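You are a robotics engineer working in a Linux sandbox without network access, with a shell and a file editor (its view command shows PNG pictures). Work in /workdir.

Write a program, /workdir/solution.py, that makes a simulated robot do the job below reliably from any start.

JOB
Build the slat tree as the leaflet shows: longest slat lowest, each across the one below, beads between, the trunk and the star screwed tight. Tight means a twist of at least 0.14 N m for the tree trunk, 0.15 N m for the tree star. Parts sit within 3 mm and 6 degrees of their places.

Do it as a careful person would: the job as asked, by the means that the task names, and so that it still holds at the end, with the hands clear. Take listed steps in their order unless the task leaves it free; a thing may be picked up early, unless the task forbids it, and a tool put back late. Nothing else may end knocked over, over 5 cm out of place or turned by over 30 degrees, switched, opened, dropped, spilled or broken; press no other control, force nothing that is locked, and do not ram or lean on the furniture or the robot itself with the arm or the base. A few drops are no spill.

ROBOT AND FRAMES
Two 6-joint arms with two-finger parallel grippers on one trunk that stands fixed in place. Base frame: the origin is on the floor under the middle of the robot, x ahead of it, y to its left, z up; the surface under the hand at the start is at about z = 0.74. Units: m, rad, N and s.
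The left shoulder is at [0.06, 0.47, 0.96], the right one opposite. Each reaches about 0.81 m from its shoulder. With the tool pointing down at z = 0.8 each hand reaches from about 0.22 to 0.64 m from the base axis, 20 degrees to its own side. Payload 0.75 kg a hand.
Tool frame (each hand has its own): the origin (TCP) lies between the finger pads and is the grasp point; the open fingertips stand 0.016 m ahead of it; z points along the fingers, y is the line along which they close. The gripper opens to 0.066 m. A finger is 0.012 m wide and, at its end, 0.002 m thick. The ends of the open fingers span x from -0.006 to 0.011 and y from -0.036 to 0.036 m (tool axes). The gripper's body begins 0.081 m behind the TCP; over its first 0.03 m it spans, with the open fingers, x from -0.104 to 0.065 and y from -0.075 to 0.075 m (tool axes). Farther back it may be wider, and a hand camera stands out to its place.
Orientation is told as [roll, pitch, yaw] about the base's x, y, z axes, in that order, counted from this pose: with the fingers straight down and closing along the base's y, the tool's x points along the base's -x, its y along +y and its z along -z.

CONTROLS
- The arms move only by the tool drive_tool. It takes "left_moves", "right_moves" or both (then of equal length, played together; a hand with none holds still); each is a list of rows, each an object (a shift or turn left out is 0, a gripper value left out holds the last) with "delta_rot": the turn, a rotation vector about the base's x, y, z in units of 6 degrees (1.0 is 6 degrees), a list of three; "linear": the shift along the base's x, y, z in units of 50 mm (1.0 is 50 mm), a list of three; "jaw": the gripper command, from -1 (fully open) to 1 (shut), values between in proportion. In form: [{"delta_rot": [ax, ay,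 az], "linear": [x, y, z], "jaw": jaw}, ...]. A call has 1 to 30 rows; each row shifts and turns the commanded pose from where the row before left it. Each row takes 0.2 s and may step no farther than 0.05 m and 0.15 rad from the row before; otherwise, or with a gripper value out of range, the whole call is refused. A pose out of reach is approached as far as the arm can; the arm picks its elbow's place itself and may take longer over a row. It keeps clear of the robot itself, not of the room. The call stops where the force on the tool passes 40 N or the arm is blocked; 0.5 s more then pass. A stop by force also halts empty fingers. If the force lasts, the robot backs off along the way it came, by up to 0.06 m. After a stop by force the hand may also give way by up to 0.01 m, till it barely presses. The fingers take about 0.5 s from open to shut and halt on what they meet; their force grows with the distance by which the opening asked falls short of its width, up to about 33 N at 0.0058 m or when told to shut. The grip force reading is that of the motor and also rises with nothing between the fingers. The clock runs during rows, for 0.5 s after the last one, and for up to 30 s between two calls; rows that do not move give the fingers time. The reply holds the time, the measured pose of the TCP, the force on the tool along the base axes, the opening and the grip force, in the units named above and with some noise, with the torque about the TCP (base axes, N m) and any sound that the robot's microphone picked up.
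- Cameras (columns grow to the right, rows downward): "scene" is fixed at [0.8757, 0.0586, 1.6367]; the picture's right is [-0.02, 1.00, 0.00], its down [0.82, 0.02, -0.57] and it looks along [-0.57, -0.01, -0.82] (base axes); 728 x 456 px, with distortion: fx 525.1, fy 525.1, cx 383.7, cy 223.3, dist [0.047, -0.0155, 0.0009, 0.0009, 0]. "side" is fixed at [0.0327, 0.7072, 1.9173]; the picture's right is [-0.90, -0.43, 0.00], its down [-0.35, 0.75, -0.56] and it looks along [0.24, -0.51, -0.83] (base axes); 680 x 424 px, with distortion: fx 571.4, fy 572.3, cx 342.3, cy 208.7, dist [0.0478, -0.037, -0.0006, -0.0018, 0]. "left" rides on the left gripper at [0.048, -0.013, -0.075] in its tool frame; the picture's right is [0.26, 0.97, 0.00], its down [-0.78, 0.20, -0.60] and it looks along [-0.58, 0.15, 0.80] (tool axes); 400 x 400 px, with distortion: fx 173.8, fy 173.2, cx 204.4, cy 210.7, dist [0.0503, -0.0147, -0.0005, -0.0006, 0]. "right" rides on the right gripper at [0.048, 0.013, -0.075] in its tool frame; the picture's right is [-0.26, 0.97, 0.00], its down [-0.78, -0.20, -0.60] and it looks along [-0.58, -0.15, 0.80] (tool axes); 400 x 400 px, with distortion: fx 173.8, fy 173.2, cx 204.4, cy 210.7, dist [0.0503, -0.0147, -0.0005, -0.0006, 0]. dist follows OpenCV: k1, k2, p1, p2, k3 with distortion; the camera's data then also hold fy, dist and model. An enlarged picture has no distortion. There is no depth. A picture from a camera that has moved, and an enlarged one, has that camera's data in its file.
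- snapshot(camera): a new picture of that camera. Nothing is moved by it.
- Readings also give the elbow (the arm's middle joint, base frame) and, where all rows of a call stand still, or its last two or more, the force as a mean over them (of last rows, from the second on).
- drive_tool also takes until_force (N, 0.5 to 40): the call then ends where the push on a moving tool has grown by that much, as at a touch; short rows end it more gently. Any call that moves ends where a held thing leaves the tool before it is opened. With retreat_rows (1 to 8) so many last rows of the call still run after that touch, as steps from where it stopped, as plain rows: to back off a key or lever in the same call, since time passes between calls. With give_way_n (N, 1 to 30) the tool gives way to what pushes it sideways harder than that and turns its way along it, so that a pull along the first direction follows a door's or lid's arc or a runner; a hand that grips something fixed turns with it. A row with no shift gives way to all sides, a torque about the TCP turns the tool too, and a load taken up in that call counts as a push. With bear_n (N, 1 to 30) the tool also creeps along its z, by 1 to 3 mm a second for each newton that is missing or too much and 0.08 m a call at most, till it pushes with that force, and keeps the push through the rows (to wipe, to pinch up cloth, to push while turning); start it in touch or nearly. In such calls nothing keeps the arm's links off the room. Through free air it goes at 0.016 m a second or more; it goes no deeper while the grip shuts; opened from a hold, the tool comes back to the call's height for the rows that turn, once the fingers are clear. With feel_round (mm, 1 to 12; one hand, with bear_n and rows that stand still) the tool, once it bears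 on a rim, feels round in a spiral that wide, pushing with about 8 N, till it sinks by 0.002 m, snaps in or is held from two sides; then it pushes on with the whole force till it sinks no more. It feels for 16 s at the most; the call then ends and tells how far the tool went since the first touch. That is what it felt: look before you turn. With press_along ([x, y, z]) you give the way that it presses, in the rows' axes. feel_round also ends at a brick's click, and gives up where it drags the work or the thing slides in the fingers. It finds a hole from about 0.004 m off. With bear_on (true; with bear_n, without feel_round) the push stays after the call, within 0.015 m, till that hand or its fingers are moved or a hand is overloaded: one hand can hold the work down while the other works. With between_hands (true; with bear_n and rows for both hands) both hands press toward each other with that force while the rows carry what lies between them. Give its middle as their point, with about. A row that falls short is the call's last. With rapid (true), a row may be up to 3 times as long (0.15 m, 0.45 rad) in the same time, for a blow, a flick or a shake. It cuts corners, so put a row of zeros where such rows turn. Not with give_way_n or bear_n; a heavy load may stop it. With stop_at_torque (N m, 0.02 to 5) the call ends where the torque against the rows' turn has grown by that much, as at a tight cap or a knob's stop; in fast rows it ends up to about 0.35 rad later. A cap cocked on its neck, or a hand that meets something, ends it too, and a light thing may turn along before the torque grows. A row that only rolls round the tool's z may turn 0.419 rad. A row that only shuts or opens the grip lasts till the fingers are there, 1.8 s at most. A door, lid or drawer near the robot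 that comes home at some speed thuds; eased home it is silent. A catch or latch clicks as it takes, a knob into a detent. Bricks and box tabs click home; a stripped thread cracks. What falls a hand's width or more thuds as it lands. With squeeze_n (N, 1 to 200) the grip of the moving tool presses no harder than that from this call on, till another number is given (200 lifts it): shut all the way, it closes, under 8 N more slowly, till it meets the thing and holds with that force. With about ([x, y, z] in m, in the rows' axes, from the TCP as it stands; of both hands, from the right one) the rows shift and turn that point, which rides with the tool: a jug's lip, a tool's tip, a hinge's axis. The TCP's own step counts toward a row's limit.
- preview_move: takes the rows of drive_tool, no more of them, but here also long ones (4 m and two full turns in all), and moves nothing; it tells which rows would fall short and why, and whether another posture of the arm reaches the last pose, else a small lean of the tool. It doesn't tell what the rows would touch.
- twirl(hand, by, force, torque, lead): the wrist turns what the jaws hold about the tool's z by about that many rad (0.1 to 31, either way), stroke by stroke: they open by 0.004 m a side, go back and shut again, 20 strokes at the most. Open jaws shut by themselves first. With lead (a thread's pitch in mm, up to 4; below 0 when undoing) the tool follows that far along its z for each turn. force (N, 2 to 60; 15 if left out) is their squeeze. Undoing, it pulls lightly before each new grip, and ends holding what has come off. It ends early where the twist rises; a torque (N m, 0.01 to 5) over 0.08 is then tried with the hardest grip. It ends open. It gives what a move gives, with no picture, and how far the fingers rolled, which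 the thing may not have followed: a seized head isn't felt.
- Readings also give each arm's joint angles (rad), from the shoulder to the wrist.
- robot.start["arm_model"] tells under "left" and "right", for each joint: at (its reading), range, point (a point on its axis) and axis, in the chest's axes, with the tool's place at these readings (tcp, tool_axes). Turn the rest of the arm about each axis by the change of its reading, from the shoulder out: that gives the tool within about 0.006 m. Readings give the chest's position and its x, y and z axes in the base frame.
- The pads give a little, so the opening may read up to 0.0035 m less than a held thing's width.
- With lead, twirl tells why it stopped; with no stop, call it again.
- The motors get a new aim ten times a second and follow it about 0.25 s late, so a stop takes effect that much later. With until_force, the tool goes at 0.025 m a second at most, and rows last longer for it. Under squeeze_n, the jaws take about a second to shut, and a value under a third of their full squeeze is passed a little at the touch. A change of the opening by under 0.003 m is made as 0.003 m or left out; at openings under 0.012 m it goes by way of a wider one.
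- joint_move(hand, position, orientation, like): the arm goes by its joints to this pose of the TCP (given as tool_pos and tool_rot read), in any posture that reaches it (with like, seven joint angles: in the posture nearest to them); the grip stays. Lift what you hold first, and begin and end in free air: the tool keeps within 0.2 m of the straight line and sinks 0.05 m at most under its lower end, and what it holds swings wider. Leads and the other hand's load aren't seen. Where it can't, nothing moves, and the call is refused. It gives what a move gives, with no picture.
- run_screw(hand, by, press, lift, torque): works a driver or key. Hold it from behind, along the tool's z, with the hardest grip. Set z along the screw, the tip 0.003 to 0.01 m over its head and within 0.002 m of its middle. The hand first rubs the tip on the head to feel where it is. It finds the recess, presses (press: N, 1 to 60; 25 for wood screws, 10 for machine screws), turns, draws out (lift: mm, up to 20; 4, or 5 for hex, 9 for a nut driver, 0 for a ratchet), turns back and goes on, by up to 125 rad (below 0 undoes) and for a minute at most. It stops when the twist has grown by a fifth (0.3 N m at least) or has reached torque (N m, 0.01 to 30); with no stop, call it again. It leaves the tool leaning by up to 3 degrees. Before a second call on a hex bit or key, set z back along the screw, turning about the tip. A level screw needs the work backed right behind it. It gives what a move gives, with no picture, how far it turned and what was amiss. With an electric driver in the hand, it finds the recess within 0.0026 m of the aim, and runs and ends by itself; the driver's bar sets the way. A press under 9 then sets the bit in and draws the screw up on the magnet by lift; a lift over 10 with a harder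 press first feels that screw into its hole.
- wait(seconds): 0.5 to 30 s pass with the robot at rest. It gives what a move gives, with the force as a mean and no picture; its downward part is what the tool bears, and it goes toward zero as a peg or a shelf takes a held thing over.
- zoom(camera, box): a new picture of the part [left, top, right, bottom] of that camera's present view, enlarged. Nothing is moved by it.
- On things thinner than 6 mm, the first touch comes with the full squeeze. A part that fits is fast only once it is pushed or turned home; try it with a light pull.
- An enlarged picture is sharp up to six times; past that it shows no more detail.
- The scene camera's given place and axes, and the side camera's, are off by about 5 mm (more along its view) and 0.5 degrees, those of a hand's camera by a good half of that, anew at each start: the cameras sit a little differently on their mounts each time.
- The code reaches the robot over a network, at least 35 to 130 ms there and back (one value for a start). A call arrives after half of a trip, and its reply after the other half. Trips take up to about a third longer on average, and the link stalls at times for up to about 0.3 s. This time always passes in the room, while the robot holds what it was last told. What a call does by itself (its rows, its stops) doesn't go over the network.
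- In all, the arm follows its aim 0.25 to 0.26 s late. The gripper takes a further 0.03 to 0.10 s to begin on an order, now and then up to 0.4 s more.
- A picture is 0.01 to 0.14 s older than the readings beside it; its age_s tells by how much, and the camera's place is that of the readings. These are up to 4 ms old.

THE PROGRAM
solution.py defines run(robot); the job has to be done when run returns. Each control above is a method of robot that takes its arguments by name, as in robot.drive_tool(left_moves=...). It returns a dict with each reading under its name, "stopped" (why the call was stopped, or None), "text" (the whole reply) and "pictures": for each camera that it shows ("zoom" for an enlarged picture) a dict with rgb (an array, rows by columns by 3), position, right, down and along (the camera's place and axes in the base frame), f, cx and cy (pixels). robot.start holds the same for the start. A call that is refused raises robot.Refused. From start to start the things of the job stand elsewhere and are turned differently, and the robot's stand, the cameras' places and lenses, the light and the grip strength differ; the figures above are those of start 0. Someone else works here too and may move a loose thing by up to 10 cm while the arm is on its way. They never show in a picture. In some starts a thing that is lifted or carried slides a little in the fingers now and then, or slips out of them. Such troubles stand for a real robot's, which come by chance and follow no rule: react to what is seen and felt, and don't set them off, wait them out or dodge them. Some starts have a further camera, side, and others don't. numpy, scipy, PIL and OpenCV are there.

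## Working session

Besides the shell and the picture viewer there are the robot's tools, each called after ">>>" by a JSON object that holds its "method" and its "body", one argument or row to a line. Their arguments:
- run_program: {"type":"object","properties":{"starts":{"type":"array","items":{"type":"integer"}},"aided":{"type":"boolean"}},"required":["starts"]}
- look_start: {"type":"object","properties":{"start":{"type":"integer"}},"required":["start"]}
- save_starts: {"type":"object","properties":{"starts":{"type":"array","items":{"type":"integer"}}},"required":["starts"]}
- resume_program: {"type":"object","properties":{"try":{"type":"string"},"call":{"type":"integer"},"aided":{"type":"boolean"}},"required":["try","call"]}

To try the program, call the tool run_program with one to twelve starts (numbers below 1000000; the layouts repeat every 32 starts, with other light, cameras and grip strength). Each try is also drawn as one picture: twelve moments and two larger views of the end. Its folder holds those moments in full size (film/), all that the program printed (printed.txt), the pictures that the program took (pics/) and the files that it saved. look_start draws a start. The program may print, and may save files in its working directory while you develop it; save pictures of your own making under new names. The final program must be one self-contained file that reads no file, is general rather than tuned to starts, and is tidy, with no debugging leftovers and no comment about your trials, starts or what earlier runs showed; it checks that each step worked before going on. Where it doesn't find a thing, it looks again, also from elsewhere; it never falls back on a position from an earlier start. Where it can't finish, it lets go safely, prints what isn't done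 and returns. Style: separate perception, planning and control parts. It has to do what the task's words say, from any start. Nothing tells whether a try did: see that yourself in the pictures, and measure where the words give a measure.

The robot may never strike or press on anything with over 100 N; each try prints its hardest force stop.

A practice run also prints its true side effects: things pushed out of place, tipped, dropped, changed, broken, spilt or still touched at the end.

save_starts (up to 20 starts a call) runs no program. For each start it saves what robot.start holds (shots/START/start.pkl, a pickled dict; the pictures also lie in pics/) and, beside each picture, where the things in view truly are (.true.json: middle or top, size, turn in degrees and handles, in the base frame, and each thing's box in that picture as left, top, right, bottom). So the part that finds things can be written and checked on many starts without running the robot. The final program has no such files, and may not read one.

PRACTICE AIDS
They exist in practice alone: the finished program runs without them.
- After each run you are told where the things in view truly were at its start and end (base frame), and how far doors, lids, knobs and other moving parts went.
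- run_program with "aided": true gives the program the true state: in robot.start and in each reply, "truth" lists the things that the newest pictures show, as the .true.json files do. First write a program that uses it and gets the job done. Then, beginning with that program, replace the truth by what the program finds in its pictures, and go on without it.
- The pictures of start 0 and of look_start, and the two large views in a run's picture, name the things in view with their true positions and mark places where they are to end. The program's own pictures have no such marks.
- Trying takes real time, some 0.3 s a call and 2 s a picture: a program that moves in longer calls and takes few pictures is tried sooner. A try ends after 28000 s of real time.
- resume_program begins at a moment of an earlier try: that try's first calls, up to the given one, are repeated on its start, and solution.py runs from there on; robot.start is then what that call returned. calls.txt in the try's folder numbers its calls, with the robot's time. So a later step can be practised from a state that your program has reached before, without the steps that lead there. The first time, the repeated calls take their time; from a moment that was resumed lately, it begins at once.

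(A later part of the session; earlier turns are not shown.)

```bash
cd /workdir; cat src/30_estimate.py src/32_filter.py
```

```text
# ======================================================================================
# Perception, 1: frames whose poses are estimated, and pictures
# ======================================================================================


class Node:
    """A rigid frame. Its error is a twist in its own axes, held in the filter's columns."""

    def __init__(self, columns, local, parent=None):
        self.columns, self.local, self.parent = columns, local, parent

    def pose(self):
        return self.local if self.parent is None else self.parent.pose() @ self.local

    def place(self):
        return self.pose()[:3, 3].copy()

    def twists(self, size):
        """How the frame moves with each of the filter's errors."""
        result = np.zeros((6, size)) if self.parent is None else self.parent.twists(size)
        if self.columns is not None:
            result[:, self.columns] = adjoint(self.pose())
        return result

    def value(self):
        return self.local

    def assign(self, value, error):
        self.local = value @ frame(error[:3], turn(error[3:]))


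class ArmNode(Node):
    """The tool's true pose: the joints as read, plus their offsets and their sag under gravity."""

    SPREAD = np.r_[np.array([1.5, 2, 2.5, 3, 3, 4]) * DEG, np.array([1, 1, 0.5]) * DEG, [1 * MM] * 3]

    def __init__(self, columns, chain):
        super().__init__(columns, np.zeros(len(self.SPREAD)))
        self.chain, self.read, self.cache = chain, None, (None, None)

    @staticmethod
    def influence(q):
        result = np.hstack([np.eye(6), np.zeros((6, 3))])
        forearm = np.cos(q[1] + q[2])
        tool = forearm * np.cos(q[4]) - np.sin(q[1] + q[2]) * np.sin(q[4]) * np.cos(q[3])
        result[1, 6] = 0.7 * np.cos(q[1]) + 0.5 * forearm + 0.1 * tool - 0.8
        result[2, 7] = forearm + 0.2 * tool - 0.9
        result[4, 8] = tool
        return result

    def true_pose(self, q):
        return shifted(self.chain.pose(q + self.influence(q) @ self.local[:9]), self.local[9:])

    def joints_for(self, pose):
        """The readings at which the tool truly has this pose."""
        q = self.chain.joints(shifted(pose, -self.local[9:]))
        return q - self.influence(q - self.local[:6]) @ self.local[:9]

    def pose(self):
        key = self.read.tobytes() + self.local.tobytes()
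        if key != self.cache[0]:
            self.cache = key, self.true_pose(self.read)
        return self.cache[1]

    def twists(self, size):
        result, influence = np.zeros((6, size)), self.influence(self.read)
        joints = self.chain.twists(self.read + influence @ self.local[:9])
        result[:, self.columns] = np.hstack([joints @ influence, np.eye(6)[:, :3]])
        return result

    def assign(self, value, error):
        self.local = value + error


class Thing(Node):
    def __init__(self, kind, shape, columns, local, parent=None, length=0.0):
        super().__init__(columns, local, parent)
        self.kind, self.shape, self.length = kind, shape, length
        self.solids = [piece for piece in shape if isinstance(piece, Solid)]
        self.credit, self.witnesses = 1, set()      # how often, and by which cameras, it was confirmed

    def balls(self):
        return carry_balls(self.pose(), balls_of(self.kind, self.length))

    def above(self, height):
        """The point on its axis at a height over its underside."""
        return carry(self.pose(), (0, 0, height))


def sample(image, pixels):
    """Bilinear samples of an image at an array of (column, row)."""
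    flat = np.ascontiguousarray(pixels, np.float32).reshape(-1, 2)
    rows = -(-max(len(flat), 1) // 1000)
    padded = np.zeros((rows * 1000, 2), np.float32)
    padded[:len(flat)] = flat
    values = cv2.remap(image, padded.reshape(rows, 1000, 2), None, cv2.INTER_LINEAR, borderMode=cv2.BORDER_REPLICATE)
    return values.reshape((-1,) + image.shape[2:])[:len(flat)].reshape(pixels.shape[:-1] + image.shape[2:])


def given_pose(picture):
    left, _, right = np.linalg.svd(np.array([picture['right'], picture['down'], picture['along']], float).T)
    return frame(picture['position'], left @ right)


def white_of(rgb):
    """A camera's colour cast, from the bright and nearly grey pixels."""
    pixels = rgb[::2, ::2].reshape(-1, 3).astype(float)
    grey = pixels[(pixels.max(1) > 110) & (pixels.max(1) < 250) & (pixels.min(1) > 0.75 * pixels.max(1))]
    if len(grey) < 300:
        return np.array([1.05, 1.0, 0.92])
    white = np.median(grey, axis=0)
    return white / white[1]


class Lens:
    def __init__(self, picture):
        self.focal = np.array([picture['f'], picture.get('fy') or picture['f']], float)
        self.centre = np.array([picture['cx'], picture['cy']], float)
        self.distortion = picture.get('dist')
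        self.size = np.array(picture['rgb'].shape[1::-1])

    def pixels(self, points):
        """Pixels of points that are given in the camera's axes."""
        depth = np.maximum(points[..., 2], 1e-3)
        x, y = points[..., 0] / depth, points[..., 1] / depth
        if self.distortion is not None:
            k1, k2, p1, p2, k3 = self.distortion
            r2 = np.minimum(x * x + y * y, 3.0)
            gain = 1 + k1 * r2 + k2 * r2 ** 2 + k3 * r2 ** 3
            x, y = x * gain + 2 * p1 * x * y + p2 * (r2 + 2 * x * x), y * gain + p1 * (r2 + 2 * y * y) + 2 * p2 * x * y
        return np.clip(np.stack([x, y], -1) * self.focal + self.centre, -2e4, 2e4)

    def rays(self, pixels):
        pixels = np.asarray(pixels, float)
        rays = np.concatenate([(pixels - self.centre) / self.focal, np.ones(pixels.shape[:-1] + (1,))], -1)
        for _ in range(5):
            rays[..., :2] += (pixels - self.pixels(rays)) / self.focal
        return rays

    def shows(self, pixels, border=0):
        return ((pixels >= border) & (pixels <= self.size - 1 - border)).all(-1)


class Camera(Node):
    def __init__(self, name, columns, local, parent, picture):
        super().__init__(columns, local, parent)
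        self.name, self.given, self.lens, self.white = name, local, Lens(picture), white_of(picture['rgb'])


class View:
    """A picture, with maps that are about 1 where it has a paint's colour and 0 where it is grey."""

    TINTS = ('green', 'red', 'yellow', 'wood')

    def __init__(self, camera, picture):
        self.camera, self.lens = camera, Lens(picture)
        self.rgb = (picture['rgb'] / camera.white).astype(np.float32)
        clipped = np.clip((picture['rgb'].min(-1, keepdims=True) - 225.0) / 25, 0, 1).astype(np.float32)
        self.rgb += clipped * (self.rgb[..., 1:2] - self.rgb)
        self.smooth = cv2.GaussianBlur(self.rgb, (0, 0), 0.7)
        red, green, blue = np.moveaxis(np.log(self.smooth + 6), -1, 0)
        a, b = red - green, green - blue
        yellow = np.minimum(np.minimum((b - a) / 0.33, b / 0.6), (a + 0.08) / 0.2)
        self.maps = {'green': np.minimum(-a / 0.28, (b + 0.08) / 0.3), 'red': (a - np.abs(b)) / 0.6, 'yellow': yellow,
                     'wood': np.minimum(np.minimum(a / 0.22, b / 0.27), np.minimum(1.5 - 5 * (b - a), 1.0 - 10 * (a - b))),
                     'stone': np.minimum(1.3 - 6 * np.hypot(a, b), (green - 3.3) / 0.8)}
        self.maps['brown'] = np.minimum(np.minimum(a / 0.35, b / 0.25), 2 - 3.5 * (a - b))
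        self.maps = {paint: np.clip(values, 0, 1) for paint, values in self.maps.items()}

    def pixels(self, points):
        return self.lens.pixels(carry(inverse(self.camera.pose()), points))

    def slopes(self, points):
        """Pixels per metre, as an array of points by 2 by 3."""
        steps = self.pixels(points[:, None] + 1e-5 * np.vstack([np.eye(3), np.zeros(3)]))
        return ((steps[:, :3] - steps[:, 3:]) / 1e-5).transpose(0, 2, 1)

    def on_level(self, pixels, z):
        """Where the rays through pixels meet a height; far away for those that never do."""
        pose = self.camera.pose()
        rays = self.lens.rays(pixels) @ pose[:3, :3].T
        return pose[:3, 3] + rays * ((z - pose[2, 3]) / np.minimum(rays[..., 2], -1e-3))[..., None]

    def paint(self, name, pixels):
        return sample(self.maps[name], pixels)

    def find_edges(self, paint, pixels, normals, reach):
        """For outline points: how far along its normal the picture has each edge, and whether it has one."""
        steps = np.arange(-np.ceil(reach.max()) - 3, np.ceil(reach.max()) + 3.1, 0.5)
        lines = pixels[:, None] + normals[:, None] * steps[None, :, None]
        rows, inner = np.arange(len(pixels)), np.arange(6, len(steps) - 7)
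        nearness = np.where(np.abs(steps[inner]) <= reach[:, None], np.exp(-(steps[inner] / reach[:, None]) ** 2), 0)
        if paint in self.TINTS:
            painted = self.paint(paint, lines) > 0.5
            score = nearness * (painted[:, inner] & ~painted[:, inner + 1] & ~painted[:, inner + 4])
            best = inner[score.argmax(1)]
            colours = sample(self.rgb, lines[rows[:, None], best[:, None] + np.arange(-6, 7)])
            # Only the hue that the ground lacks is measured, so shadows beside the edge have no say.
            ground = colours[:, 10:].mean(1) + 1
            hue = colours[:, :4].mean(1) + 1
            hue -= ground * ((hue * ground).sum(1) / (ground ** 2).sum(1))[:, None]
            tint = np.einsum('nsc,nc->ns', colours, hue / (np.linalg.norm(hue, axis=1)[:, None] + 1e-6))
            peak = tint[:, :7].argmax(1)
            inside, outside = tint[rows, peak], tint[:, 10:].mean(1)
            cover = np.clip((tint - outside[:, None]) / np.maximum(inside - outside, 1)[:, None], 0, 1)
            cover[np.arange(13) < peak[:, None]] = 1
            offset = steps[best - 6] + 0.5 * (cover.sum(1) - 0.5)
            found = (score.max(1) > 0) & (inside - outside > 4)
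        else:
            colours = sample(self.smooth, lines)
            change = colours[:, 2:] - colours[:, :-2]
            level = colours[:, 1:-1].mean(-1) + 25
            strength = (change.mean(-1) if paint in ('hole', 'black') else np.linalg.norm(change, axis=-1) / 1.7) / level
            here, before, after = strength[:, inner - 1], strength[:, inner - 2], strength[:, inner]
            good = (here >= before) & (here > after) & (here > (0.012 if paint == 'stone' else 0.03))
            if paint in self.maps:
                good &= self.paint(paint, lines[:, inner - 4]) > 0.5
            score = nearness * good * np.sqrt(np.maximum(here, 0))
            k = score.argmax(1)
            here, before, after = here[rows, k], before[rows, k], after[rows, k]
            offset = steps[inner[k]] + 0.25 * (after - before) / np.maximum(2 * here - before - after, 1e-9)
            found = score.max(1) > 0
        return offset, found & self.lens.shows(pixels + normals * offset[:, None], 3)


def outline(view, thing, piece, count=90):
    """Points on a piece's outline (in the thing's axes) and their outward normals in the picture."""
    nothing = np.zeros((0, 3)), np.zeros((0, 2))
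    to_camera = inverse(view.camera.pose()) @ thing.pose()
    points, seen = piece.points, carry(to_camera, piece.points)
    if seen[:, 2].max() < 0.02:
        return nothing
    if isinstance(piece, Rim):
        eye = inverse(to_camera)[:3, 3] - piece.middle
        if piece.facing * eye[2] < 0.4 * norm(eye) or piece.radius * view.lens.focal[0] < 5 * norm(eye):
            return nothing
    if seen[:, 2].min() < 0.015:
        front = seen[:, 2] >= 0.015
        a, b = np.meshgrid(np.flatnonzero(front), np.flatnonzero(~front))
        share = ((seen[a, 2] - 0.015) / (seen[a, 2] - seen[b, 2]))[..., None]
        points = np.vstack([points[front], (points[a] * (1 - share) + points[b] * share).reshape(-1, 3)])
        seen = carry(to_camera, points)
    flat = seen[:, :2] / seen[:, 2:] * view.lens.focal + view.lens.centre
    if (flat.max(0) < 0).any() or (flat.min(0) > view.lens.size).any():
        return nothing
    a = cv2.convexHull(flat.astype(np.float32), returnPoints=False)[:, 0]
    b = np.roll(a, -1)
    sides = flat[b] - flat[a]
    lengths = np.linalg.norm(sides, axis=1) + 1e-9
    ends = np.r_[0, np.cumsum(lengths)]
    along = np.arange(1.0, ends[-1], max(2.0, ends[-1] / 3000))
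    k = np.searchsorted(ends, along) - 1
    share = (along - ends[k]) / lengths[k]
    share = (share * seen[a[k], 2] / (share * seen[a[k], 2] + (1 - share) * seen[b[k], 2]))[:, None]
    samples = points[a[k]] * (1 - share) + points[b[k]] * share
    normals = np.c_[sides[k, 1], -sides[k, 0]] / lengths[k, None]
    normals *= np.sign(((flat[a[k]] - flat[a].mean(0)) * normals).sum(1))[:, None]
    keep = np.flatnonzero(view.lens.shows(view.lens.pixels(carry(to_camera, samples)), 4))
    keep = keep[::max(1, len(keep) // count)]
    return samples[keep], normals[keep]


def ray_spans(eye, points, pose, solid, margin):
    """Where the rays from the eye (0) through the points (1) enter and leave a slightly grown solid."""
    back = inverse(pose)
    start = carry(back, eye)
    rates = (carry(back, points) - start) @ solid.planes[:, :3].T
    room = margin - (solid.planes[:, :3] @ start + solid.planes[:, 3])
    crossing = room / np.where(np.abs(rates) < 1e-12, 1e-12, rates)
    return np.where(rates < 0, crossing, -np.inf).max(1), np.where(rates >= 0, crossing, np.inf).min(1)


def ray_gaps(eye, points, middles):
    """For each ray and each of some places: how near it passes, and where along it."""
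    rays, towards = points - eye, middles - eye
    along = np.maximum(rays @ towards.T / (rays ** 2).sum(1)[:, None], 0)
    squares = (towards ** 2).sum(1) - along ** 2 * (rays ** 2).sum(1)[:, None]
    return np.sqrt(np.maximum(squares, 0)), along


# ======================================================================================
# Perception, 2: the filter
# ======================================================================================


def spread(flat=0.0, yaw=0.0, rise=0.0, tilt=0.0):
    """Standard deviations of a twist; flat and rise in mm, yaw and tilt in degrees."""
    return np.array([flat * MM, flat * MM, rise * MM, tilt * DEG, tilt * DEG, yaw * DEG])


class Trace:
    """The visible part of one piece's outline in one view, and where the picture has it."""

    def __init__(self, thing, piece, points, normals):
        self.thing, self.piece, self.points, self.normals = thing, piece, points, normals
        self.targets = self.found = self.reach = None

    def linearise(self, view, camera_twists):
        """Pixels of the points, and how they move along their normals with the filter's errors."""
        points = carry(self.thing.pose(), self.points)
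        slopes = np.einsum('ni,nij->nj', self.normals, view.slopes(points))
        twists = self.thing.twists(camera_twists.shape[1]) - camera_twists
        return view.pixels(points), np.c_[slopes, np.cross(points, slopes)], twists

    def misses(self, view):
        return ((view.pixels(carry(self.thing.pose(), self.points)) - self.targets) * self.normals).sum(1)


class Sighting:
    """How much of a thing's outline a view should show, and which share of that it does."""

    def __init__(self, points=0, matched=0):
        self.points, self.share = points, matched / max(points, 1)
        self.seen = points >= 8 and self.share >= 0.6
        self.missing = points >= 8 and not self.seen


class Filter:
    """An iterated Kalman filter over the poses of all frames, measured by outline edges."""

    def __init__(self):
        self.nodes, self.things, self.hands = [], [], []
        self.covariance = np.zeros((0, 0))
        self.random = np.random.default_rng(0)

    def allot(self, deviations):
        size = len(self.covariance)
        self.covariance = np.pad(self.covariance, (0, len(deviations)))
        columns = np.arange(size, size + len(deviations))
        self.covariance[columns, columns] = np.square(deviations)
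        return columns

    def enter(self, node):
        self.nodes.append(node)
        if isinstance(node, Thing):
            self.things.append(node)
        return node

    def forget(self, thing):
        self.nodes.remove(thing)
        self.things.remove(thing)
        first, count = thing.columns[0], len(thing.columns)
        self.covariance = np.delete(np.delete(self.covariance, thing.columns, 0), thing.columns, 1)
        for node in self.nodes:
            if node.columns[0] > first:
                node.columns = node.columns - count

    def family(self, thing):
        """A thing and all that rides on it."""
        return [thing] + [member for child in self.things if child.parent is thing for member in self.family(child)]

    def loosen(self, node, deviations):
        self.covariance[node.columns, node.columns] += np.square(deviations)

    def reset(self, node, local, parent, deviations):
        """Puts a frame somewhere anew, with no memory of what was known about it."""
        node.local, node.parent = local, parent
        self.covariance[node.columns] = 0
        self.covariance[:, node.columns] = 0
        self.loosen(node, deviations)

    def attach(self, thing, parent, deviations):
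        """Lets a thing ride with another frame from now on, keeping what is known of its pose."""
        size, pose = len(self.covariance), thing.pose()
        twists = thing.twists(size) - (0 if parent is None else parent.twists(size))
        change = np.eye(size)
        change[thing.columns] = adjoint(inverse(pose)) @ twists
        self.covariance = change @ self.covariance @ change.T
        thing.local, thing.parent = (pose if parent is None else inverse(parent.pose()) @ pose), parent
        self.loosen(thing, deviations)

    def sight(self, thing, camera, deviations):
        """Takes a thing's place as read off a picture, so that it shares that camera's errors."""
        size, pose = len(self.covariance), thing.pose()
        ray, twists = pose[:3, 3] - camera.place(), camera.twists(size)
        moves = twists[:3] + np.cross(twists[3:].T, pose[:3, 3]).T
        moves -= np.outer(ray / ray[2], moves[2])
        change = np.eye(size)
        change[thing.columns] = np.vstack([pose[:3, :3].T @ moves, np.outer(pose[2, :3], twists[5])])
        self.covariance = change @ self.covariance @ change.T
        self.loosen(thing, deviations)

    def doubt(self, node, other, point):
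        """Covariance of the shift of one frame against another at a point."""
        size = len(self.covariance)
        twists = node.twists(size) - (0 if other is None else other.twists(size))
        moves = twists[:3] + np.cross(twists[3:].T, point).T
        return moves @ self.covariance @ moves.T

    def apply(self, values, error):
        for node, value in zip(self.nodes, values):
            node.assign(value, error[node.columns])

    def hidden(self, view, points, paints, owners):
        """Which points lie behind something, or before their own colour. Owners are (thing, piece) and rows."""
        eye, result = view.camera.place(), np.zeros(len(points), bool)
        for thing in self.things + [finger for hand in self.hands for finger in hand.fingers]:
            pose, margin = thing.pose(), (1.5 if thing.kind == 'finger' else 0.7) * MM
            gaps = ray_gaps(eye, points, carry(pose, [solid.middle for solid in thing.solids]))[0]
            for solid, gap in zip(thing.solids, gaps.T):
                near = (gap < solid.radius + 2 * margin) & ~result
                for owner, piece, rows in owners:
                    if owner is thing and (piece is solid or not isinstance(piece, Solid)):
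                        near[rows] = False
                rows = np.flatnonzero(near)
                if len(rows):
                    enters, leaves = ray_spans(eye, points[rows], pose, solid, margin)
                    behind = (paints[rows] == solid.paint) & (solid.paint != 'stone')
                    result[rows[(enters < leaves) & (leaves > 0) & ((enters < 1) | behind)]] = True
        return result | self.behind_arms(view.camera, points)

    def behind_arms(self, camera, points):
        result = np.zeros(len(points), bool)
        for hand in self.hands:
            if camera.parent is not hand.tool:
                balls = hand.body_balls(hand.arm.read)
                gaps, along = ray_gaps(camera.place(), points, balls[:, :3])
                result |= ((gaps < balls[:, 3]) & (along < 1)).any(1)
        return result

    def shows(self, view, thing, points, paint=''):
        """Which of some points on or beside a thing are open to view."""
        hidden = self.hidden(view, points, np.full(len(points), paint), [(thing, None, slice(None))])
        return view.lens.shows(view.pixels(points), 2) & ~hidden

    def traces(self, view, things):
        """The parts of the things' outlines that a view should show."""
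        traces = [Trace(thing, piece, *outline(view, thing, piece))
                  for thing in things for piece in thing.shape if piece.paint]
        traces = [trace for trace in traces if len(trace.points)]
        if not traces:
            return []
        ends = np.cumsum([len(trace.points) for trace in traces])
        owners = [(trace.thing, trace.piece, slice(end - len(trace.points), end)) for trace, end in zip(traces, ends)]
        points = np.concatenate([carry(trace.thing.pose(), trace.points) for trace in traces])
        paints = np.concatenate([np.full(len(trace.points), trace.piece.paint) for trace in traces])
        keep = ~self.hidden(view, points, paints, owners)
        for trace, (_, _, rows) in zip(traces, owners):
            trace.points, trace.normals = trace.points[keep[rows]], trace.normals[keep[rows]]
        return [trace for trace in traces if len(trace.points) >= 3]

    def search(self, view, things):
        """The error, among many likely ones, that lays the outlines best on the picture's colours."""
        size = len(self.covariance)
        traces = [trace for trace in self.traces(view, things) if trace.piece.paint in View.TINTS]
        if not traces:
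            return np.zeros(size)
        camera_twists, probes = view.camera.twists(size), []
        for trace in traces:
            every = max(1, len(trace.points) // 14)
            points = carry(trace.thing.pose(), trace.points[::every])
            slopes = view.slopes(points)
            moves = np.concatenate([slopes, np.cross(points[:, None], slopes)], -1)
            pixels = view.pixels(points)
            probes.append((trace, pixels, trace.normals[::every], moves, trace.thing.twists(size) - camera_twists))
        values, vectors = np.linalg.eigh(self.covariance)
        root = vectors * np.sqrt(np.maximum(values, 0))
        modes = np.concatenate([(moves @ (twists @ root)).reshape(-1, size) for *_, moves, twists in probes])
        _, sizes, directions = np.linalg.svd(modes, full_matrices=False)
        sizes = sizes / np.sqrt(len(modes) / 2)
        count = min(int((sizes > 1.0).sum()), 8)
        if count == 0 or sizes[0] < 2:
            return np.zeros(size)
        basis, best, width = root @ directions[:count].T, np.zeros(count), 1.3
        for _ in range(4):
            blur = float(np.clip(0.2 * width * sizes[0], 1.0, 12.0))
            maps = {paint: cv2.GaussianBlur(view.maps[paint], (0, 0), blur) for paint in {t.piece.paint for t in traces}}
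            tries = best + width * self.random.standard_normal((900, count))
            tries[0], tries[1] = best, 0
            score = -0.1 * (tries ** 2).sum(1)
            for trace, pixels, normals, moves, twists in probes:
                moved = pixels + np.einsum('nij,sj->sni', moves @ (twists @ basis), tries)
                image = maps[trace.piece.paint]
                contrast = sample(image, moved - blur * normals) - sample(image, moved + 1.5 * blur * normals)
                score += contrast.sum(1)
            best, width = tries[score.argmax()], 0.45 * width
        return basis @ best

    def fit(self, view, things, start):
        """Moves the estimate to the picture's edges. Gives the new covariance and the sightings."""
        size, values = len(self.covariance), [node.value() for node in self.nodes]
        error, covariance = start, self.covariance
        for step in range(6):
            self.apply(values, error)
            traces, camera_twists = self.traces(view, things), view.camera.twists(size)
            for trace in traces:
                pixels, rows, twists = trace.linearise(view, camera_twists)
                deviation = np.sqrt(np.maximum(((rows @ (twists @ covariance @ twists.T)) * rows).sum(1), 0))
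                trace.reach = np.clip(2.5 * deviation + max(2.0, 5 - step), 0, 10 + view.lens.focal[0] / 40)
                offset, trace.found = view.find_edges(trace.piece.paint, pixels, trace.normals, trace.reach)
                trace.targets = pixels + trace.normals * offset[:, None]
            for _ in range(2):
                information, pull = self.normal_equations(view, traces, max(0.0, 1 - step / 4))
                covariance = np.linalg.solve(np.eye(size) + self.covariance @ information, self.covariance)
                error = covariance @ (information @ error - pull)
                self.apply(values, error)
        counts = {thing: np.zeros(2) for thing in things}
        for trace in traces:
            if trace.piece.paint != 'hole':
                close = np.abs(trace.misses(view)) < 1.2 + 1.2 * self.pixel_noise(view, trace)
                counts[trace.thing] += len(close), (close & trace.found).sum()
        return (covariance + covariance.T) / 2, {thing: Sighting(*count) for thing, count in counts.items()}

    @staticmethod
    def pixel_noise(view, trace):
        """An edge's error in pixels: the picture's own, and the model's tenth of a millimetre."""
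        distance = norm(carry(trace.thing.pose(), trace.points.mean(0)) - view.camera.place())
        faint = 1.0 if trace.piece.paint in ('green', 'red', 'yellow', 'black') else 2.0
        return faint * np.hypot(0.35, 0.1 * MM * view.lens.focal[0] / distance)

    def normal_equations(self, view, traces, caution):
        size = len(self.covariance)
        information, pull, camera_twists = np.zeros((size, size)), np.zeros(size), view.camera.twists(size)
        for trace in traces:
            if trace.found.sum() < 3:
                continue
            pixels, rows, twists = trace.linearise(view, camera_twists)
            misses = ((pixels - trace.targets) * trace.normals).sum(1)
            noise = self.pixel_noise(view, trace)
            scale = 1.5 * noise + caution * 0.5 * trace.reach
            weights = trace.found / (1 + (misses / scale) ** 2) ** 2 / (noise + caution * 0.25 * trace.reach) ** 2
            weights *= min(0.5, 20 / len(weights))
            # An outline may also look evenly too thick or too thin; that is estimated and dropped.
            total, leverage = weights.sum() + 1 / noise ** 2, weights @ rows
            information += twists.T @ (rows.T @ (rows * weights[:, None]) - np.outer(leverage, leverage) / total) @ twists
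            pull += twists.T @ (rows.T @ (weights * misses) - leverage * (weights @ misses) / total)
        return information, pull

    def trial(self, view, thing):
        """How well a thing could be fitted to a view, and its pose then. Changes nothing."""
        values, still = [node.value() for node in self.nodes], np.zeros(len(self.covariance))
        sighting, local = self.fit(view, [thing], still)[1][thing], thing.local
        self.apply(values, still)
        return sighting, local

    def update(self, view, things):
        """Takes in a view. Things that it doesn't show where they should be have no say."""
        values, still = [node.value() for node in self.nodes], np.zeros(len(self.covariance))
        sightings, things = {}, list(things)
        while things:
            covariance, found = self.fit(view, things, self.search(view, things))
            sightings.update(found)
            doubtful = [thing for thing in things if found[thing].points and found[thing].share < 0.6]
            if not doubtful:
                self.covariance = covariance
                break
            self.apply(values, still)
            worst = min(found[thing].share for thing in doubtful)
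            things = [thing for thing in things if thing not in doubtful or found[thing].share > max(0.4, worst)]
        return sightings
```

```bash
cd /workdir; cat src/34_hand.py src/36_scene.py src/40_space.py
```

```text
class HandModel:
    """What is known of one hand: the arm's errors, the tool, its camera and its fingers."""

    PLAY = spread(0.5, 0.15, 0.5, 0.15)     # what the arm's model leaves unexplained

    def __init__(self, world, name, start):
        chest = frame(start['chest position'], np.array(start['chest axes'], float).T)
        model = start['arm_model'][name]
        self.world, self.name, self.gap = world, name, FULL_GAP
        self.side = 1 if name == 'left' else -1
        self.chain = Chain(model, chest)
        self.arm = world.enter(ArmNode(world.allot(ArmNode.SPREAD), self.chain))
        self.tool = world.enter(Node(world.allot(self.PLAY), np.eye(4), self.arm))
        self.fingers = [Thing('finger', finger_shape(side), None, np.eye(4), self.tool) for side in (-1, 1)]
        self.reading = None
        self.take_reply(start)
        picture = start['pictures'][name]
        mount = inverse(self.reading) @ given_pose(picture)
        self.camera = world.enter(Camera(name, world.allot(spread(2.5, 0.4, 3.5, 0.4)), mount, self.tool, picture))

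    def take_reply(self, reply):
        axes = Rotation.from_euler('xyz', reply[self.name + '_tool_rot']).as_matrix() @ POINTING_DOWN
        self.take_reading(frame(reply[self.name + '_tool_pos'], axes))
        self.gap = reply[self.name + '_finger_gap']
        for side, finger in zip((-1, 1), self.fingers):
            finger.local = frame((0, side * self.gap / 2, 0))

    def take_reading(self, reading):
        """The farther the tool has gone, the less is left of what was learnt about its play."""
        if self.reading is not None:
            step = inverse(self.reading) @ reading
            way = max(0.0, norm(step[:3, 3]) + 0.15 * norm(turn_vector(step[:3, :3])) - 0.7 * MM)
            kept, columns = np.exp(-way / 0.12), self.tool.columns
            play = self.tool.local
            self.tool.local = frame(kept * play[:3, 3], turn(kept * turn_vector(play[:3, :3])))
            self.world.covariance[columns] *= kept
            self.world.covariance[:, columns] *= kept
            self.world.loosen(self.tool, self.PLAY * np.sqrt(1 - kept ** 2))
        self.reading, self.arm.read = reading, self.chain.joints(reading)

    def body_balls(self, q):
        """Balls (x, y, z, radius) that fill the arm and the hand without its fingers."""
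        elbow, wrist, _, _ = self.chain.links(q)
        share = np.linspace(0, 1, 7)[:, None]
        links = np.vstack([self.chain.shoulder + share * (elbow - self.chain.shoulder), elbow + share * (wrist - elbow)])
        return np.vstack([np.c_[links, np.full(len(links), 45 * MM)], carry_balls(self.arm.true_pose(q), PALM_BALLS)])

    def pose(self):
        return self.tool.pose()

    def joints_for(self, pose):
        return self.arm.joints_for(pose @ inverse(self.tool.local))

    def azimuth(self, point):
        return float(np.arctan2(point[1] - self.chain.shoulder[1], point[0] - self.chain.shoulder[0]))

    def distance(self, point):
        return norm((point - self.chain.shoulder)[:2])

    def load(self):
        return next((thing for thing in self.world.things if thing.parent is self.tool), None)

    def other(self):
        return next(hand for hand in self.world.hands if hand is not self)


# ======================================================================================
# Perception, 3: finding the kit's parts
# ======================================================================================

SHAPES = {'bead': bead_shape, 'base': base_shape, 'trunk': trunk_shape, 'star': star_shape, 'holder': holder_shape}
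ZONE = np.array([[0.13, -0.42], [0.80, 0.42]])      # the part of the room that is searched
ON_TABLE = spread(3, 5, 0.1, 0.05)
IN_POCKET = spread(1.5, 15, 0.3, 0.7)


class Blob:
    """A patch of one colour, laid on a level: its middle, length, width and direction."""

    def __init__(self, view, contour, z):
        pixels = contour[:, 0].astype(float)
        middle, sides, angle = cv2.minAreaRect(view.on_level(pixels, z)[:, :2].astype(np.float32) / MM)
        self.middle = np.array(middle) * MM
        ray = np.r_[self.middle, z] - view.camera.place()
        self.pixel = norm(ray) / view.lens.focal[0]
        self.length, self.width = max(sides) * MM + self.pixel, min(sides) * MM + self.pixel
        self.yaw = angle * DEG + (np.pi / 2 if sides[1] > sides[0] else 0)
        self.smear = ray[:2] / max(-ray[2], 0.01)     # how far a unit of height is thrown along the level
        self.whole = view.lens.shows(pixels, 2).all()

    def smear_along(self, yaw):
        return abs(self.smear @ [np.cos(yaw), np.sin(yaw)])


def blobs(view, mask, z):
    contours = cv2.findContours(mask.astype(np.uint8), cv2.RETR_EXTERNAL, cv2.CHAIN_APPROX_SIMPLE)[0]
    found = [Blob(view, contour, z) for contour in contours if len(contour) >= 3]
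    return [blob for blob in found if blob.whole and norm(blob.smear) < 2
            and (blob.middle > ZONE[0]).all() and (blob.middle < ZONE[1]).all()]


def resting(place, yaw=0.0, rise=0.0):
    return frame((place[0], place[1], TABLE_Z + rise), turn_z(yaw))


def slat_guesses(view, free):
    for blob in blobs(view, (view.maps['green'] > 0.45) & free, TABLE_Z + SLAT_HEIGHT / 2):
        length = blob.length - 0.7 * SLAT_HEIGHT * blob.smear_along(blob.yaw)
        width = blob.width - SLAT_HEIGHT * blob.smear_along(blob.yaw + np.pi / 2)
        if abs(width - SLAT_WIDTH) < 9 * MM:
            yield [(resting(blob.middle, blob.yaw), ON_TABLE, size) for size in SLAT_LENGTHS
                   if abs(size - 4 * MM - length) < 8 * MM + 0.06 * size]


def bead_guesses(view, free):
    for blob in blobs(view, (view.maps['red'] > 0.5) & free, TABLE_Z + BEAD_HEIGHT / 2):
        if 12 * MM < blob.width < 27 * MM and 16 * MM < blob.length < (27 + 18 * norm(blob.smear)) * MM:
            yield [(resting(blob.middle), ON_TABLE, 0)]


def base_guesses(view, free):
    """The stone has no colour of its own, so each brass speck is tried as its stud."""
    red, green, blue = np.moveaxis(np.log(view.smooth + 6), -1, 0)
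    brass = np.where(red > green - 0.02, np.minimum(green - blue, 3 * (2 * green - red - blue) + 0.2), 0)
    for blob in blobs(view, (brass > 0.2) & free, TABLE_Z + (BASE_HEIGHT + STUD_TOP) / 2):
        if 3 * MM < blob.width < 13 * MM and blob.length < (14 + 15 * norm(blob.smear)) * MM:
            around = np.r_[blob.middle, TABLE_Z + BASE_HEIGHT] + rings([(35 * MM, 0)], 16)
            if view.paint('stone', view.pixels(around)).mean() > 0.5:
                yield [(resting(blob.middle), ON_TABLE, 0)]


def holder_guesses(view, free):
    """The trunk and the star cut the board's picture, so it is sought as a rectangle, not as a patch."""
    step = 4 * MM
    grid = np.stack(np.meshgrid(*[np.arange(*ends, step) for ends in ZONE.T], indexing='ij'), -1)
    pixels = view.pixels(np.dstack([grid, np.full(grid.shape[:2], TABLE_Z + 10 * MM)]))
    wood = view.paint('wood', pixels) * view.lens.shows(pixels) * sample(free.astype(np.float32), pixels)
    offsets, yaws = np.stack(np.meshgrid(*[np.arange(-26, 27) * step] * 2, indexing='ij'), -1), np.arange(0, np.pi, 6 * DEG)
    scores = []
    for yaw in yaws:
        outside = (np.abs(offsets @ turn_z(yaw)[:2, :2]) - [75 * MM, 30 * MM]).max(-1)
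        core, ring = outside < 0, (outside > 8 * MM) & (outside < 22 * MM)
        scores.append(cv2.filter2D(wood, -1, (core / core.sum() - 2 * ring / ring.sum()).astype(np.float32)))
    k, i, j = np.unravel_index(np.argmax(scores), np.shape(scores))
    if scores[k][i, j] > 0.25:
        yield [(resting(grid[i, j], yaws[k]), spread(5, 5, 0.1, 0.05), 0)]


class Scene:
    """What is known of the room, and the means to learn more from the cameras."""

    def __init__(self, robot, world):
        self.robot, self.world, self.footprints, self.clutter = robot, world, {}, np.zeros((0, 4))
        self.cameras = {hand.name: hand.camera for hand in world.hands}
        self.fixed = [name for name in robot.start['pictures'] if name not in self.cameras]
        for name in self.fixed:
            picture = robot.start['pictures'][name]
            self.cameras[name] = world.enter(Camera(name, world.allot(spread(5, 0.5, 8, 0.5)), given_pose(picture), None, picture))

    def marks(self):
        """Points of the table on which parts have lain; with too few, also a patch under the hands."""
        marks = list(self.footprints.values())
        return np.vstack(marks if len(marks) > 3 else marks + [[(0.35, -0.2), (0.35, 0.2), (0.42, 0)]])

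    def all(self, kind):
        return [thing for thing in self.world.things if thing.kind == kind]

    def loose(self, kind, length=0.0):
        """The things of a kind that lie about, the best confirmed first."""
        return sorted((thing for thing in self.all(kind) if thing.length == length and thing.parent is None),
                      key=lambda thing: -thing.credit)

    def view(self, name, picture):
        for hand in self.world.hands:
            if hand.name == name:
                hand.take_reading(given_pose(picture) @ inverse(hand.camera.given))
        return View(self.cameras[name], picture)

    def snapshot(self, name):
        return self.view(name, self.robot.snapshot(camera=name)['pictures'][name])

    def close_up(self, name, point, radius):
        """An enlarged view of a ball, or None where that camera doesn't face it."""
        camera = self.cameras[name]
        seen = carry(inverse(camera.pose()), point)
        middle = camera.lens.pixels(seen)
        if seen[2] < 0.03 or not camera.lens.shows(middle, 8):
            return None
        half = max(radius * camera.lens.focal[0] * norm(seen) / seen[2] ** 2, camera.lens.size.max() / 16)
        box = np.clip([middle - half, middle + half], 0, camera.lens.size).ravel()
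        return self.view(name, self.robot.zoom(camera=name, box=box.tolist())['pictures']['zoom'])

    def study(self, view):
        """Fits what is known to a view and tells how well each thing showed."""
        for thing in self.world.things:
            self.world.loosen(thing, spread(0.05, 0.03))
        sightings = self.world.update(view, self.world.things)
        for thing, sighting in sightings.items():
            if thing.kind == 'slat' and sighting.seen and self.slat_ends(view, thing) < 0:
                sighting.seen, sighting.missing = False, True
        return sightings

    def measure(self, view, slacks):
        """Studies a view for some things; one that isn't where it was gets more slack and a second try."""
        sightings = self.study(view) if view else {}
        for thing, slack in slacks.items():
            if thing in sightings and sightings[thing].missing:
                covariance = self.world.covariance.copy()
                self.world.loosen(thing, slack)
                sightings.update(self.world.update(view, self.world.family(thing)))
                if not any(sightings[member].seen for member in self.world.family(thing)):
                    self.world.covariance = covariance
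        return {thing for thing, sighting in sightings.items() if sighting.seen}

    def watch(self, name, point, radius, slacks):
        """As measure, in an enlarged view, unless the way to that point is barred by an arm."""
        around = point + rings([(radius / 3, -radius / 3), (radius / 3, radius / 3)], 4)
        if self.world.behind_arms(self.cameras[name], around).mean() > 0.5:
            return set()
        return self.measure(self.close_up(name, point, radius), slacks)

    def slat_ends(self, view, slat):
        """-1 where an end isn't where its length says, 1 where both are, 0 where that can't be seen."""
        half = slat.length / 2
        along = np.array([half - 8 * MM, 8 * MM - half, half + 9 * MM, -half - 9 * MM])
        local = np.c_[along, np.zeros(4), np.full(4, SLAT_HEIGHT)]
        eye = carry(inverse(slat.pose()), view.camera.place())
        local[2:, 2] *= np.sign(along[2:]) * (along[2:] - eye[0]) > 0
        points = carry(slat.pose(), local)
        shown = self.world.shows(view, slat, points, 'green')
        wrong = (view.paint('green', view.pixels(points)) > 0.4) != [True, True, False, False]
        return -1 if (wrong & shown).any() else int(shown.all())

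    def take_stock(self, view):
        """Drops loose things that a view doesn't bear out, and adds those that it shows anew."""
        sightings = self.study(view)
        for thing, sighting in sightings.items():
            thing.credit = min(thing.credit + sighting.seen, 3) - 2 * sighting.missing
            if sighting.seen:
                thing.witnesses.add(view.camera)
                if len(thing.witnesses) > 1 and thing.parent is None:
                    self.footprints[thing] = thing.balls()[:, :2]
            if thing.credit <= 0 and thing.parent is None and len(self.world.family(thing)) == 1:
                self.world.forget(thing)
        free = self.unexplained(view, [thing for thing, sighting in sightings.items() if not sighting.missing])
        for kind, guesses in (('holder', holder_guesses), ('base', base_guesses), ('slat', slat_guesses), ('bead', bead_guesses)):
            if kind in ('slat', 'bead') or not any(thing.credit > 1 for thing in self.all(kind)):
                for options in guesses(view, free):
                    self.adopt(view, kind, options)
                if kind == 'holder':
                    self.search_pockets(view)

    def note_clutter(self, view):
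        """Keeps, as balls on the table, whatever has a colour and is no part of the kit."""
        grid = np.stack(np.meshgrid(*[np.arange(*ends, 8 * MM) for ends in ZONE.T], [TABLE_Z + 8 * MM]), -1).reshape(-1, 3)
        pixels = view.pixels(grid)
        colours = sample(view.smooth, pixels)
        strange = sample(self.unexplained(view, self.world.things).astype(np.float32), pixels) > 0.9
        strange &= view.lens.shows(pixels) & (np.ptp(colours, axis=1) > 0.3 * colours.max(1) + 8)
        self.clutter = np.c_[grid[strange], np.full(strange.sum(), 8 * MM)]

    def search_pockets(self, view):
        for holder in self.loose('holder')[:1]:
            for kind, seat in (('star', STAR_SEAT), ('trunk', TRUNK_SEAT)):
                if not self.all(kind):
                    self.adopt(view, kind, [(holder.pose() @ frame((side * POCKET_OFFSET, 0, seat)), IN_POCKET, 0)
                                            for side in (-1, 1)])

    @staticmethod
    def unexplained(view, things):
        mask = np.ones(view.rgb.shape[:2], np.uint8)
        for thing in things:
            for solid in thing.solids:
                seen = carry(inverse(view.camera.pose()) @ thing.pose(), solid.coarse)
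                if seen[:, 2].min() > 0.02:
                    cv2.fillConvexPoly(mask, cv2.convexHull(view.lens.pixels(seen).round().astype(np.int32)), 0)
        return cv2.erode(mask, np.ones((5, 5), np.uint8)) > 0

    def add(self, view, kind, pose, deviations, length):
        shape = slat_shape(length) if kind == 'slat' else SHAPES[kind]()
        thing = self.world.enter(Thing(kind, shape, self.world.allot(deviations), pose, None, length))
        self.world.sight(thing, view.camera, deviations)
        return thing

    def adopt(self, view, kind, options):
        """Tries guesses at one thing, each a pose, its spread and a length, and keeps the best that fits."""
        best, best_share = None, 0.55 if kind in ('trunk', 'star', 'holder') else 0.7
        for pose, deviations, length in options:
            thing = self.add(view, kind, pose, deviations, length)
            sighting, thing.local = self.world.trial(view, thing)
            if sighting.points >= 12 and sighting.share > best_share and (kind != 'slat' or self.slat_ends(view, thing) > 0):
                best, best_share = (thing.local, deviations, length), sighting.share
            self.world.forget(thing)
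        if best:
            thing = self.add(view, kind, *best)
            thing.witnesses.add(view.camera)
            self.world.update(view, [thing])


# ======================================================================================
# Planning, 1: clearances and routes
# ======================================================================================

DECK = box((-300, -700, 778), (181, 700, 841))    # the robot's own platform
TRAVEL_ROOM = 18 * MM


def strain(q):
    """How awkward a posture is; infinite near a joint's end, the arm's full stretch or a straight wrist."""
    if q[1] > -0.17 or not 0.38 < q[2] < 2.4 or not 0.25 < q[4] < 2.1 or np.abs(q).max() > 2.95:
        return np.inf
    return 2 * max(0, 0.75 - q[2]) + 2 * max(0, 0.6 - q[4]) + 0.25 * abs(q[3]) + 0.08 * abs(q[5])


def level(yaw):
    return np.array([np.cos(yaw), np.sin(yaw), 0.0])


def far_side(marks, y):
    """How far out the table is known to be free; the leaflet may stand a little askew."""
    return (marks[:, 0] - 0.14 * np.abs(y[:, None] - marks[:, 1])).max(1)


class Body:
    """An arm with its fingers at some opening and perhaps a load, as balls."""

    def __init__(self, hand, gap, load=None, grip=None):
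        self.hand, self.load = hand, load
        fingers = np.repeat(FINGER_BALLS + (0, gap / 2, 0, 0), 2, axis=0)
        fingers[::2, 1] *= -1
        self.riders = fingers[::-1]
        if load is not None:
            self.riders = np.vstack([self.riders, carry_balls(grip, balls_of(load.kind, load.length))])

    @classmethod
    def of(cls, hand):
        load = hand.load()
        return cls(hand, hand.gap, load, load and load.local)

    def balls(self, q):
        arm = self.hand.body_balls(q) + (0, 0, 0, 4 * MM)
        return np.vstack([arm, carry_balls(self.hand.arm.true_pose(q), self.riders)])


class Space:
    """The room as one body may use it. Past the farthest parts stands the leaflet, which leans back."""

    def __init__(self, scene, body, spared=(), rivals=None, travelling=False):
        """Fingertips and load may touch the spared things. Rivals are balls of the other arm."""
        self.body, self.hand, self.marks, self.rivals = body, body.hand, scene.marks(), rivals
        self.travelling = travelling
        pieces = [(None, DECK.planes)]
        for thing in scene.world.things:
            if thing is not body.load and thing.parent not in [hand.tool for hand in scene.world.hands]:
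                pieces += [(thing, solid.planes @ inverse(thing.pose())) for solid in thing.solids]
        self.planes = np.concatenate([planes for _, planes in pieces])
        self.starts = np.cumsum([0] + [len(planes) for _, planes in pieces[:-1]])
        count = len(body.balls(self.hand.arm.read))
        self.first_load = count - len(body.riders) + 2 * len(FINGER_BALLS)
        self.spared = np.outer(np.arange(count) >= self.first_load - 20, [thing in spared for thing, _ in pieces])

    def gaps(self, q):
        """Each ball's distance from the nearest obstacle."""
        balls = self.body.balls(q)
        x, y, z, radii = balls.T
        things = np.maximum.reduceat(balls[:, :3] @ self.planes[:, :3].T + self.planes[:, 3], self.starts, axis=1)
        wall = far_side(self.marks, y) + 0.055 + 0.45 * (z - TABLE_Z)
        floor = z - TABLE_Z + (-12 * MM if self.travelling else 8 * MM)
        if not self.travelling:
            floor[self.first_load:] = np.inf
        gaps = np.minimum(np.where(self.spared, np.inf, things).min(1), np.minimum(wall - x, floor))
        if self.rivals is not None:
            gaps = np.minimum(gaps, (cdist(balls[:, :3], self.rivals[:, :3]) - self.rivals[:, 3]).min(1))
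        if self.travelling and self.body.load is not None:     # a load is kept over the table
            k = self.first_load
            gaps[k] = min(gaps[k], x[k] + radii[k] + 2 * TRAVEL_ROOM - self.marks[:, 0].min())
        return gaps - radii

    def costs(self, poses):
        """Costs of a row of tool poses, as far as they are within reach and touch nothing."""
        costs, last = [], None
        for pose in poses:
            q = self.hand.joints_for(pose)
            if strain(q) == np.inf or (last is not None and np.abs(q - last).max() > 0.9):
                break
            room, last = self.gaps(q).min(), q
            if room < 2 * MM:
                break
            costs.append(strain(q) + max(0.0, 1 - room / (10 * MM)))
        return costs

    def cost(self, poses):
        costs = self.costs(poses)
        return max(costs) if len(costs) == len(poses) else np.inf


class Router:
    """Finds a way through free air as straight legs in joint space, by a lazy graph search."""

    LEVERS = np.array([0.6, 0.6, 0.5, 0.25, 0.25, 0.12])

    def __init__(self, scene, hand, goal, room):
        other = hand.other()
        self.hand, self.ends, self.room, self.random = hand, [hand.arm.read, goal], room, scene.world.random
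        self.space = Space(scene, Body.of(hand), rivals=Body.of(other).balls(other.arm.read), travelling=True)
        self.limits = [(self.space.body.balls(q)[:, :3], self.space.gaps(q) - 2 * MM) for q in self.ends]

    def free(self, q):
        """Near either end a ball may have as little room as it has there."""
        centres = self.space.body.balls(q)[:, :3]
        needed = [gaps + 0.1 * (self.room >= TRAVEL_ROOM) * np.linalg.norm(centres - there, axis=1) for there, gaps in self.limits]
        return (self.space.gaps(q) >= np.minimum(np.minimum(*needed), self.room)).all()

    def free_leg(self, a, b):
        count = int(np.abs(b - a) @ self.LEVERS / (15 * MM)) + 2
        return all(self.free(a + (b - a) * k / count) for k in self.random.permutation(np.arange(1, count)))

    def stops(self):
        stops = []
        for q in self.ends:
            pose = self.hand.arm.true_pose(q)
            stops += [self.hand.arm.joints_for(shifted(pose, rise * UP - back * level(q[0])))
                      for rise in (0.05, 0.12, 0.2, 0.28) for back in (0, 0.06, 0.14)]
            stops += [self.hand.arm.joints_for(shifted(pose, 0.012 * UP + 0.08 * level(k * np.pi / 4))) for k in range(8)]
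        for share in self.random.random(80):
            blend = (1 - share) * self.ends[0] + share * self.ends[1]
            stops.append(blend + self.random.normal((0, -0.35, 0.1, 0, 0, 0), (0.3, 0.3, 0.35, 0.5, 0.4, 0.5)))
        return [q for q in stops if strain(q) < np.inf and self.free(q)]

    def route(self):
        """The stops on the way, with the goal, or None."""
        if self.free_leg(*self.ends):
            return self.ends[1:]
        stops, checked = np.array(self.ends + self.stops()), set()
        lengths = cdist(stops * self.LEVERS, stops * self.LEVERS) + 0.1
        lengths[0, 1] = lengths[1, 0] = np.inf
        while True:
            distances, before = dijkstra(lengths, indices=1, return_predecessors=True)
            if distances[0] == np.inf:
                return None
            way = [0]
            while way[-1] != 1:
                way.append(before[way[-1]])
            for a, b in zip(way, way[1:]):
                if (a, b) not in checked and not self.free_leg(stops[a], stops[b]):
                    lengths[a, b] = lengths[b, a] = np.inf
                    break
                checked.add((a, b))
            else:
                return list(stops[way[1:]])
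```

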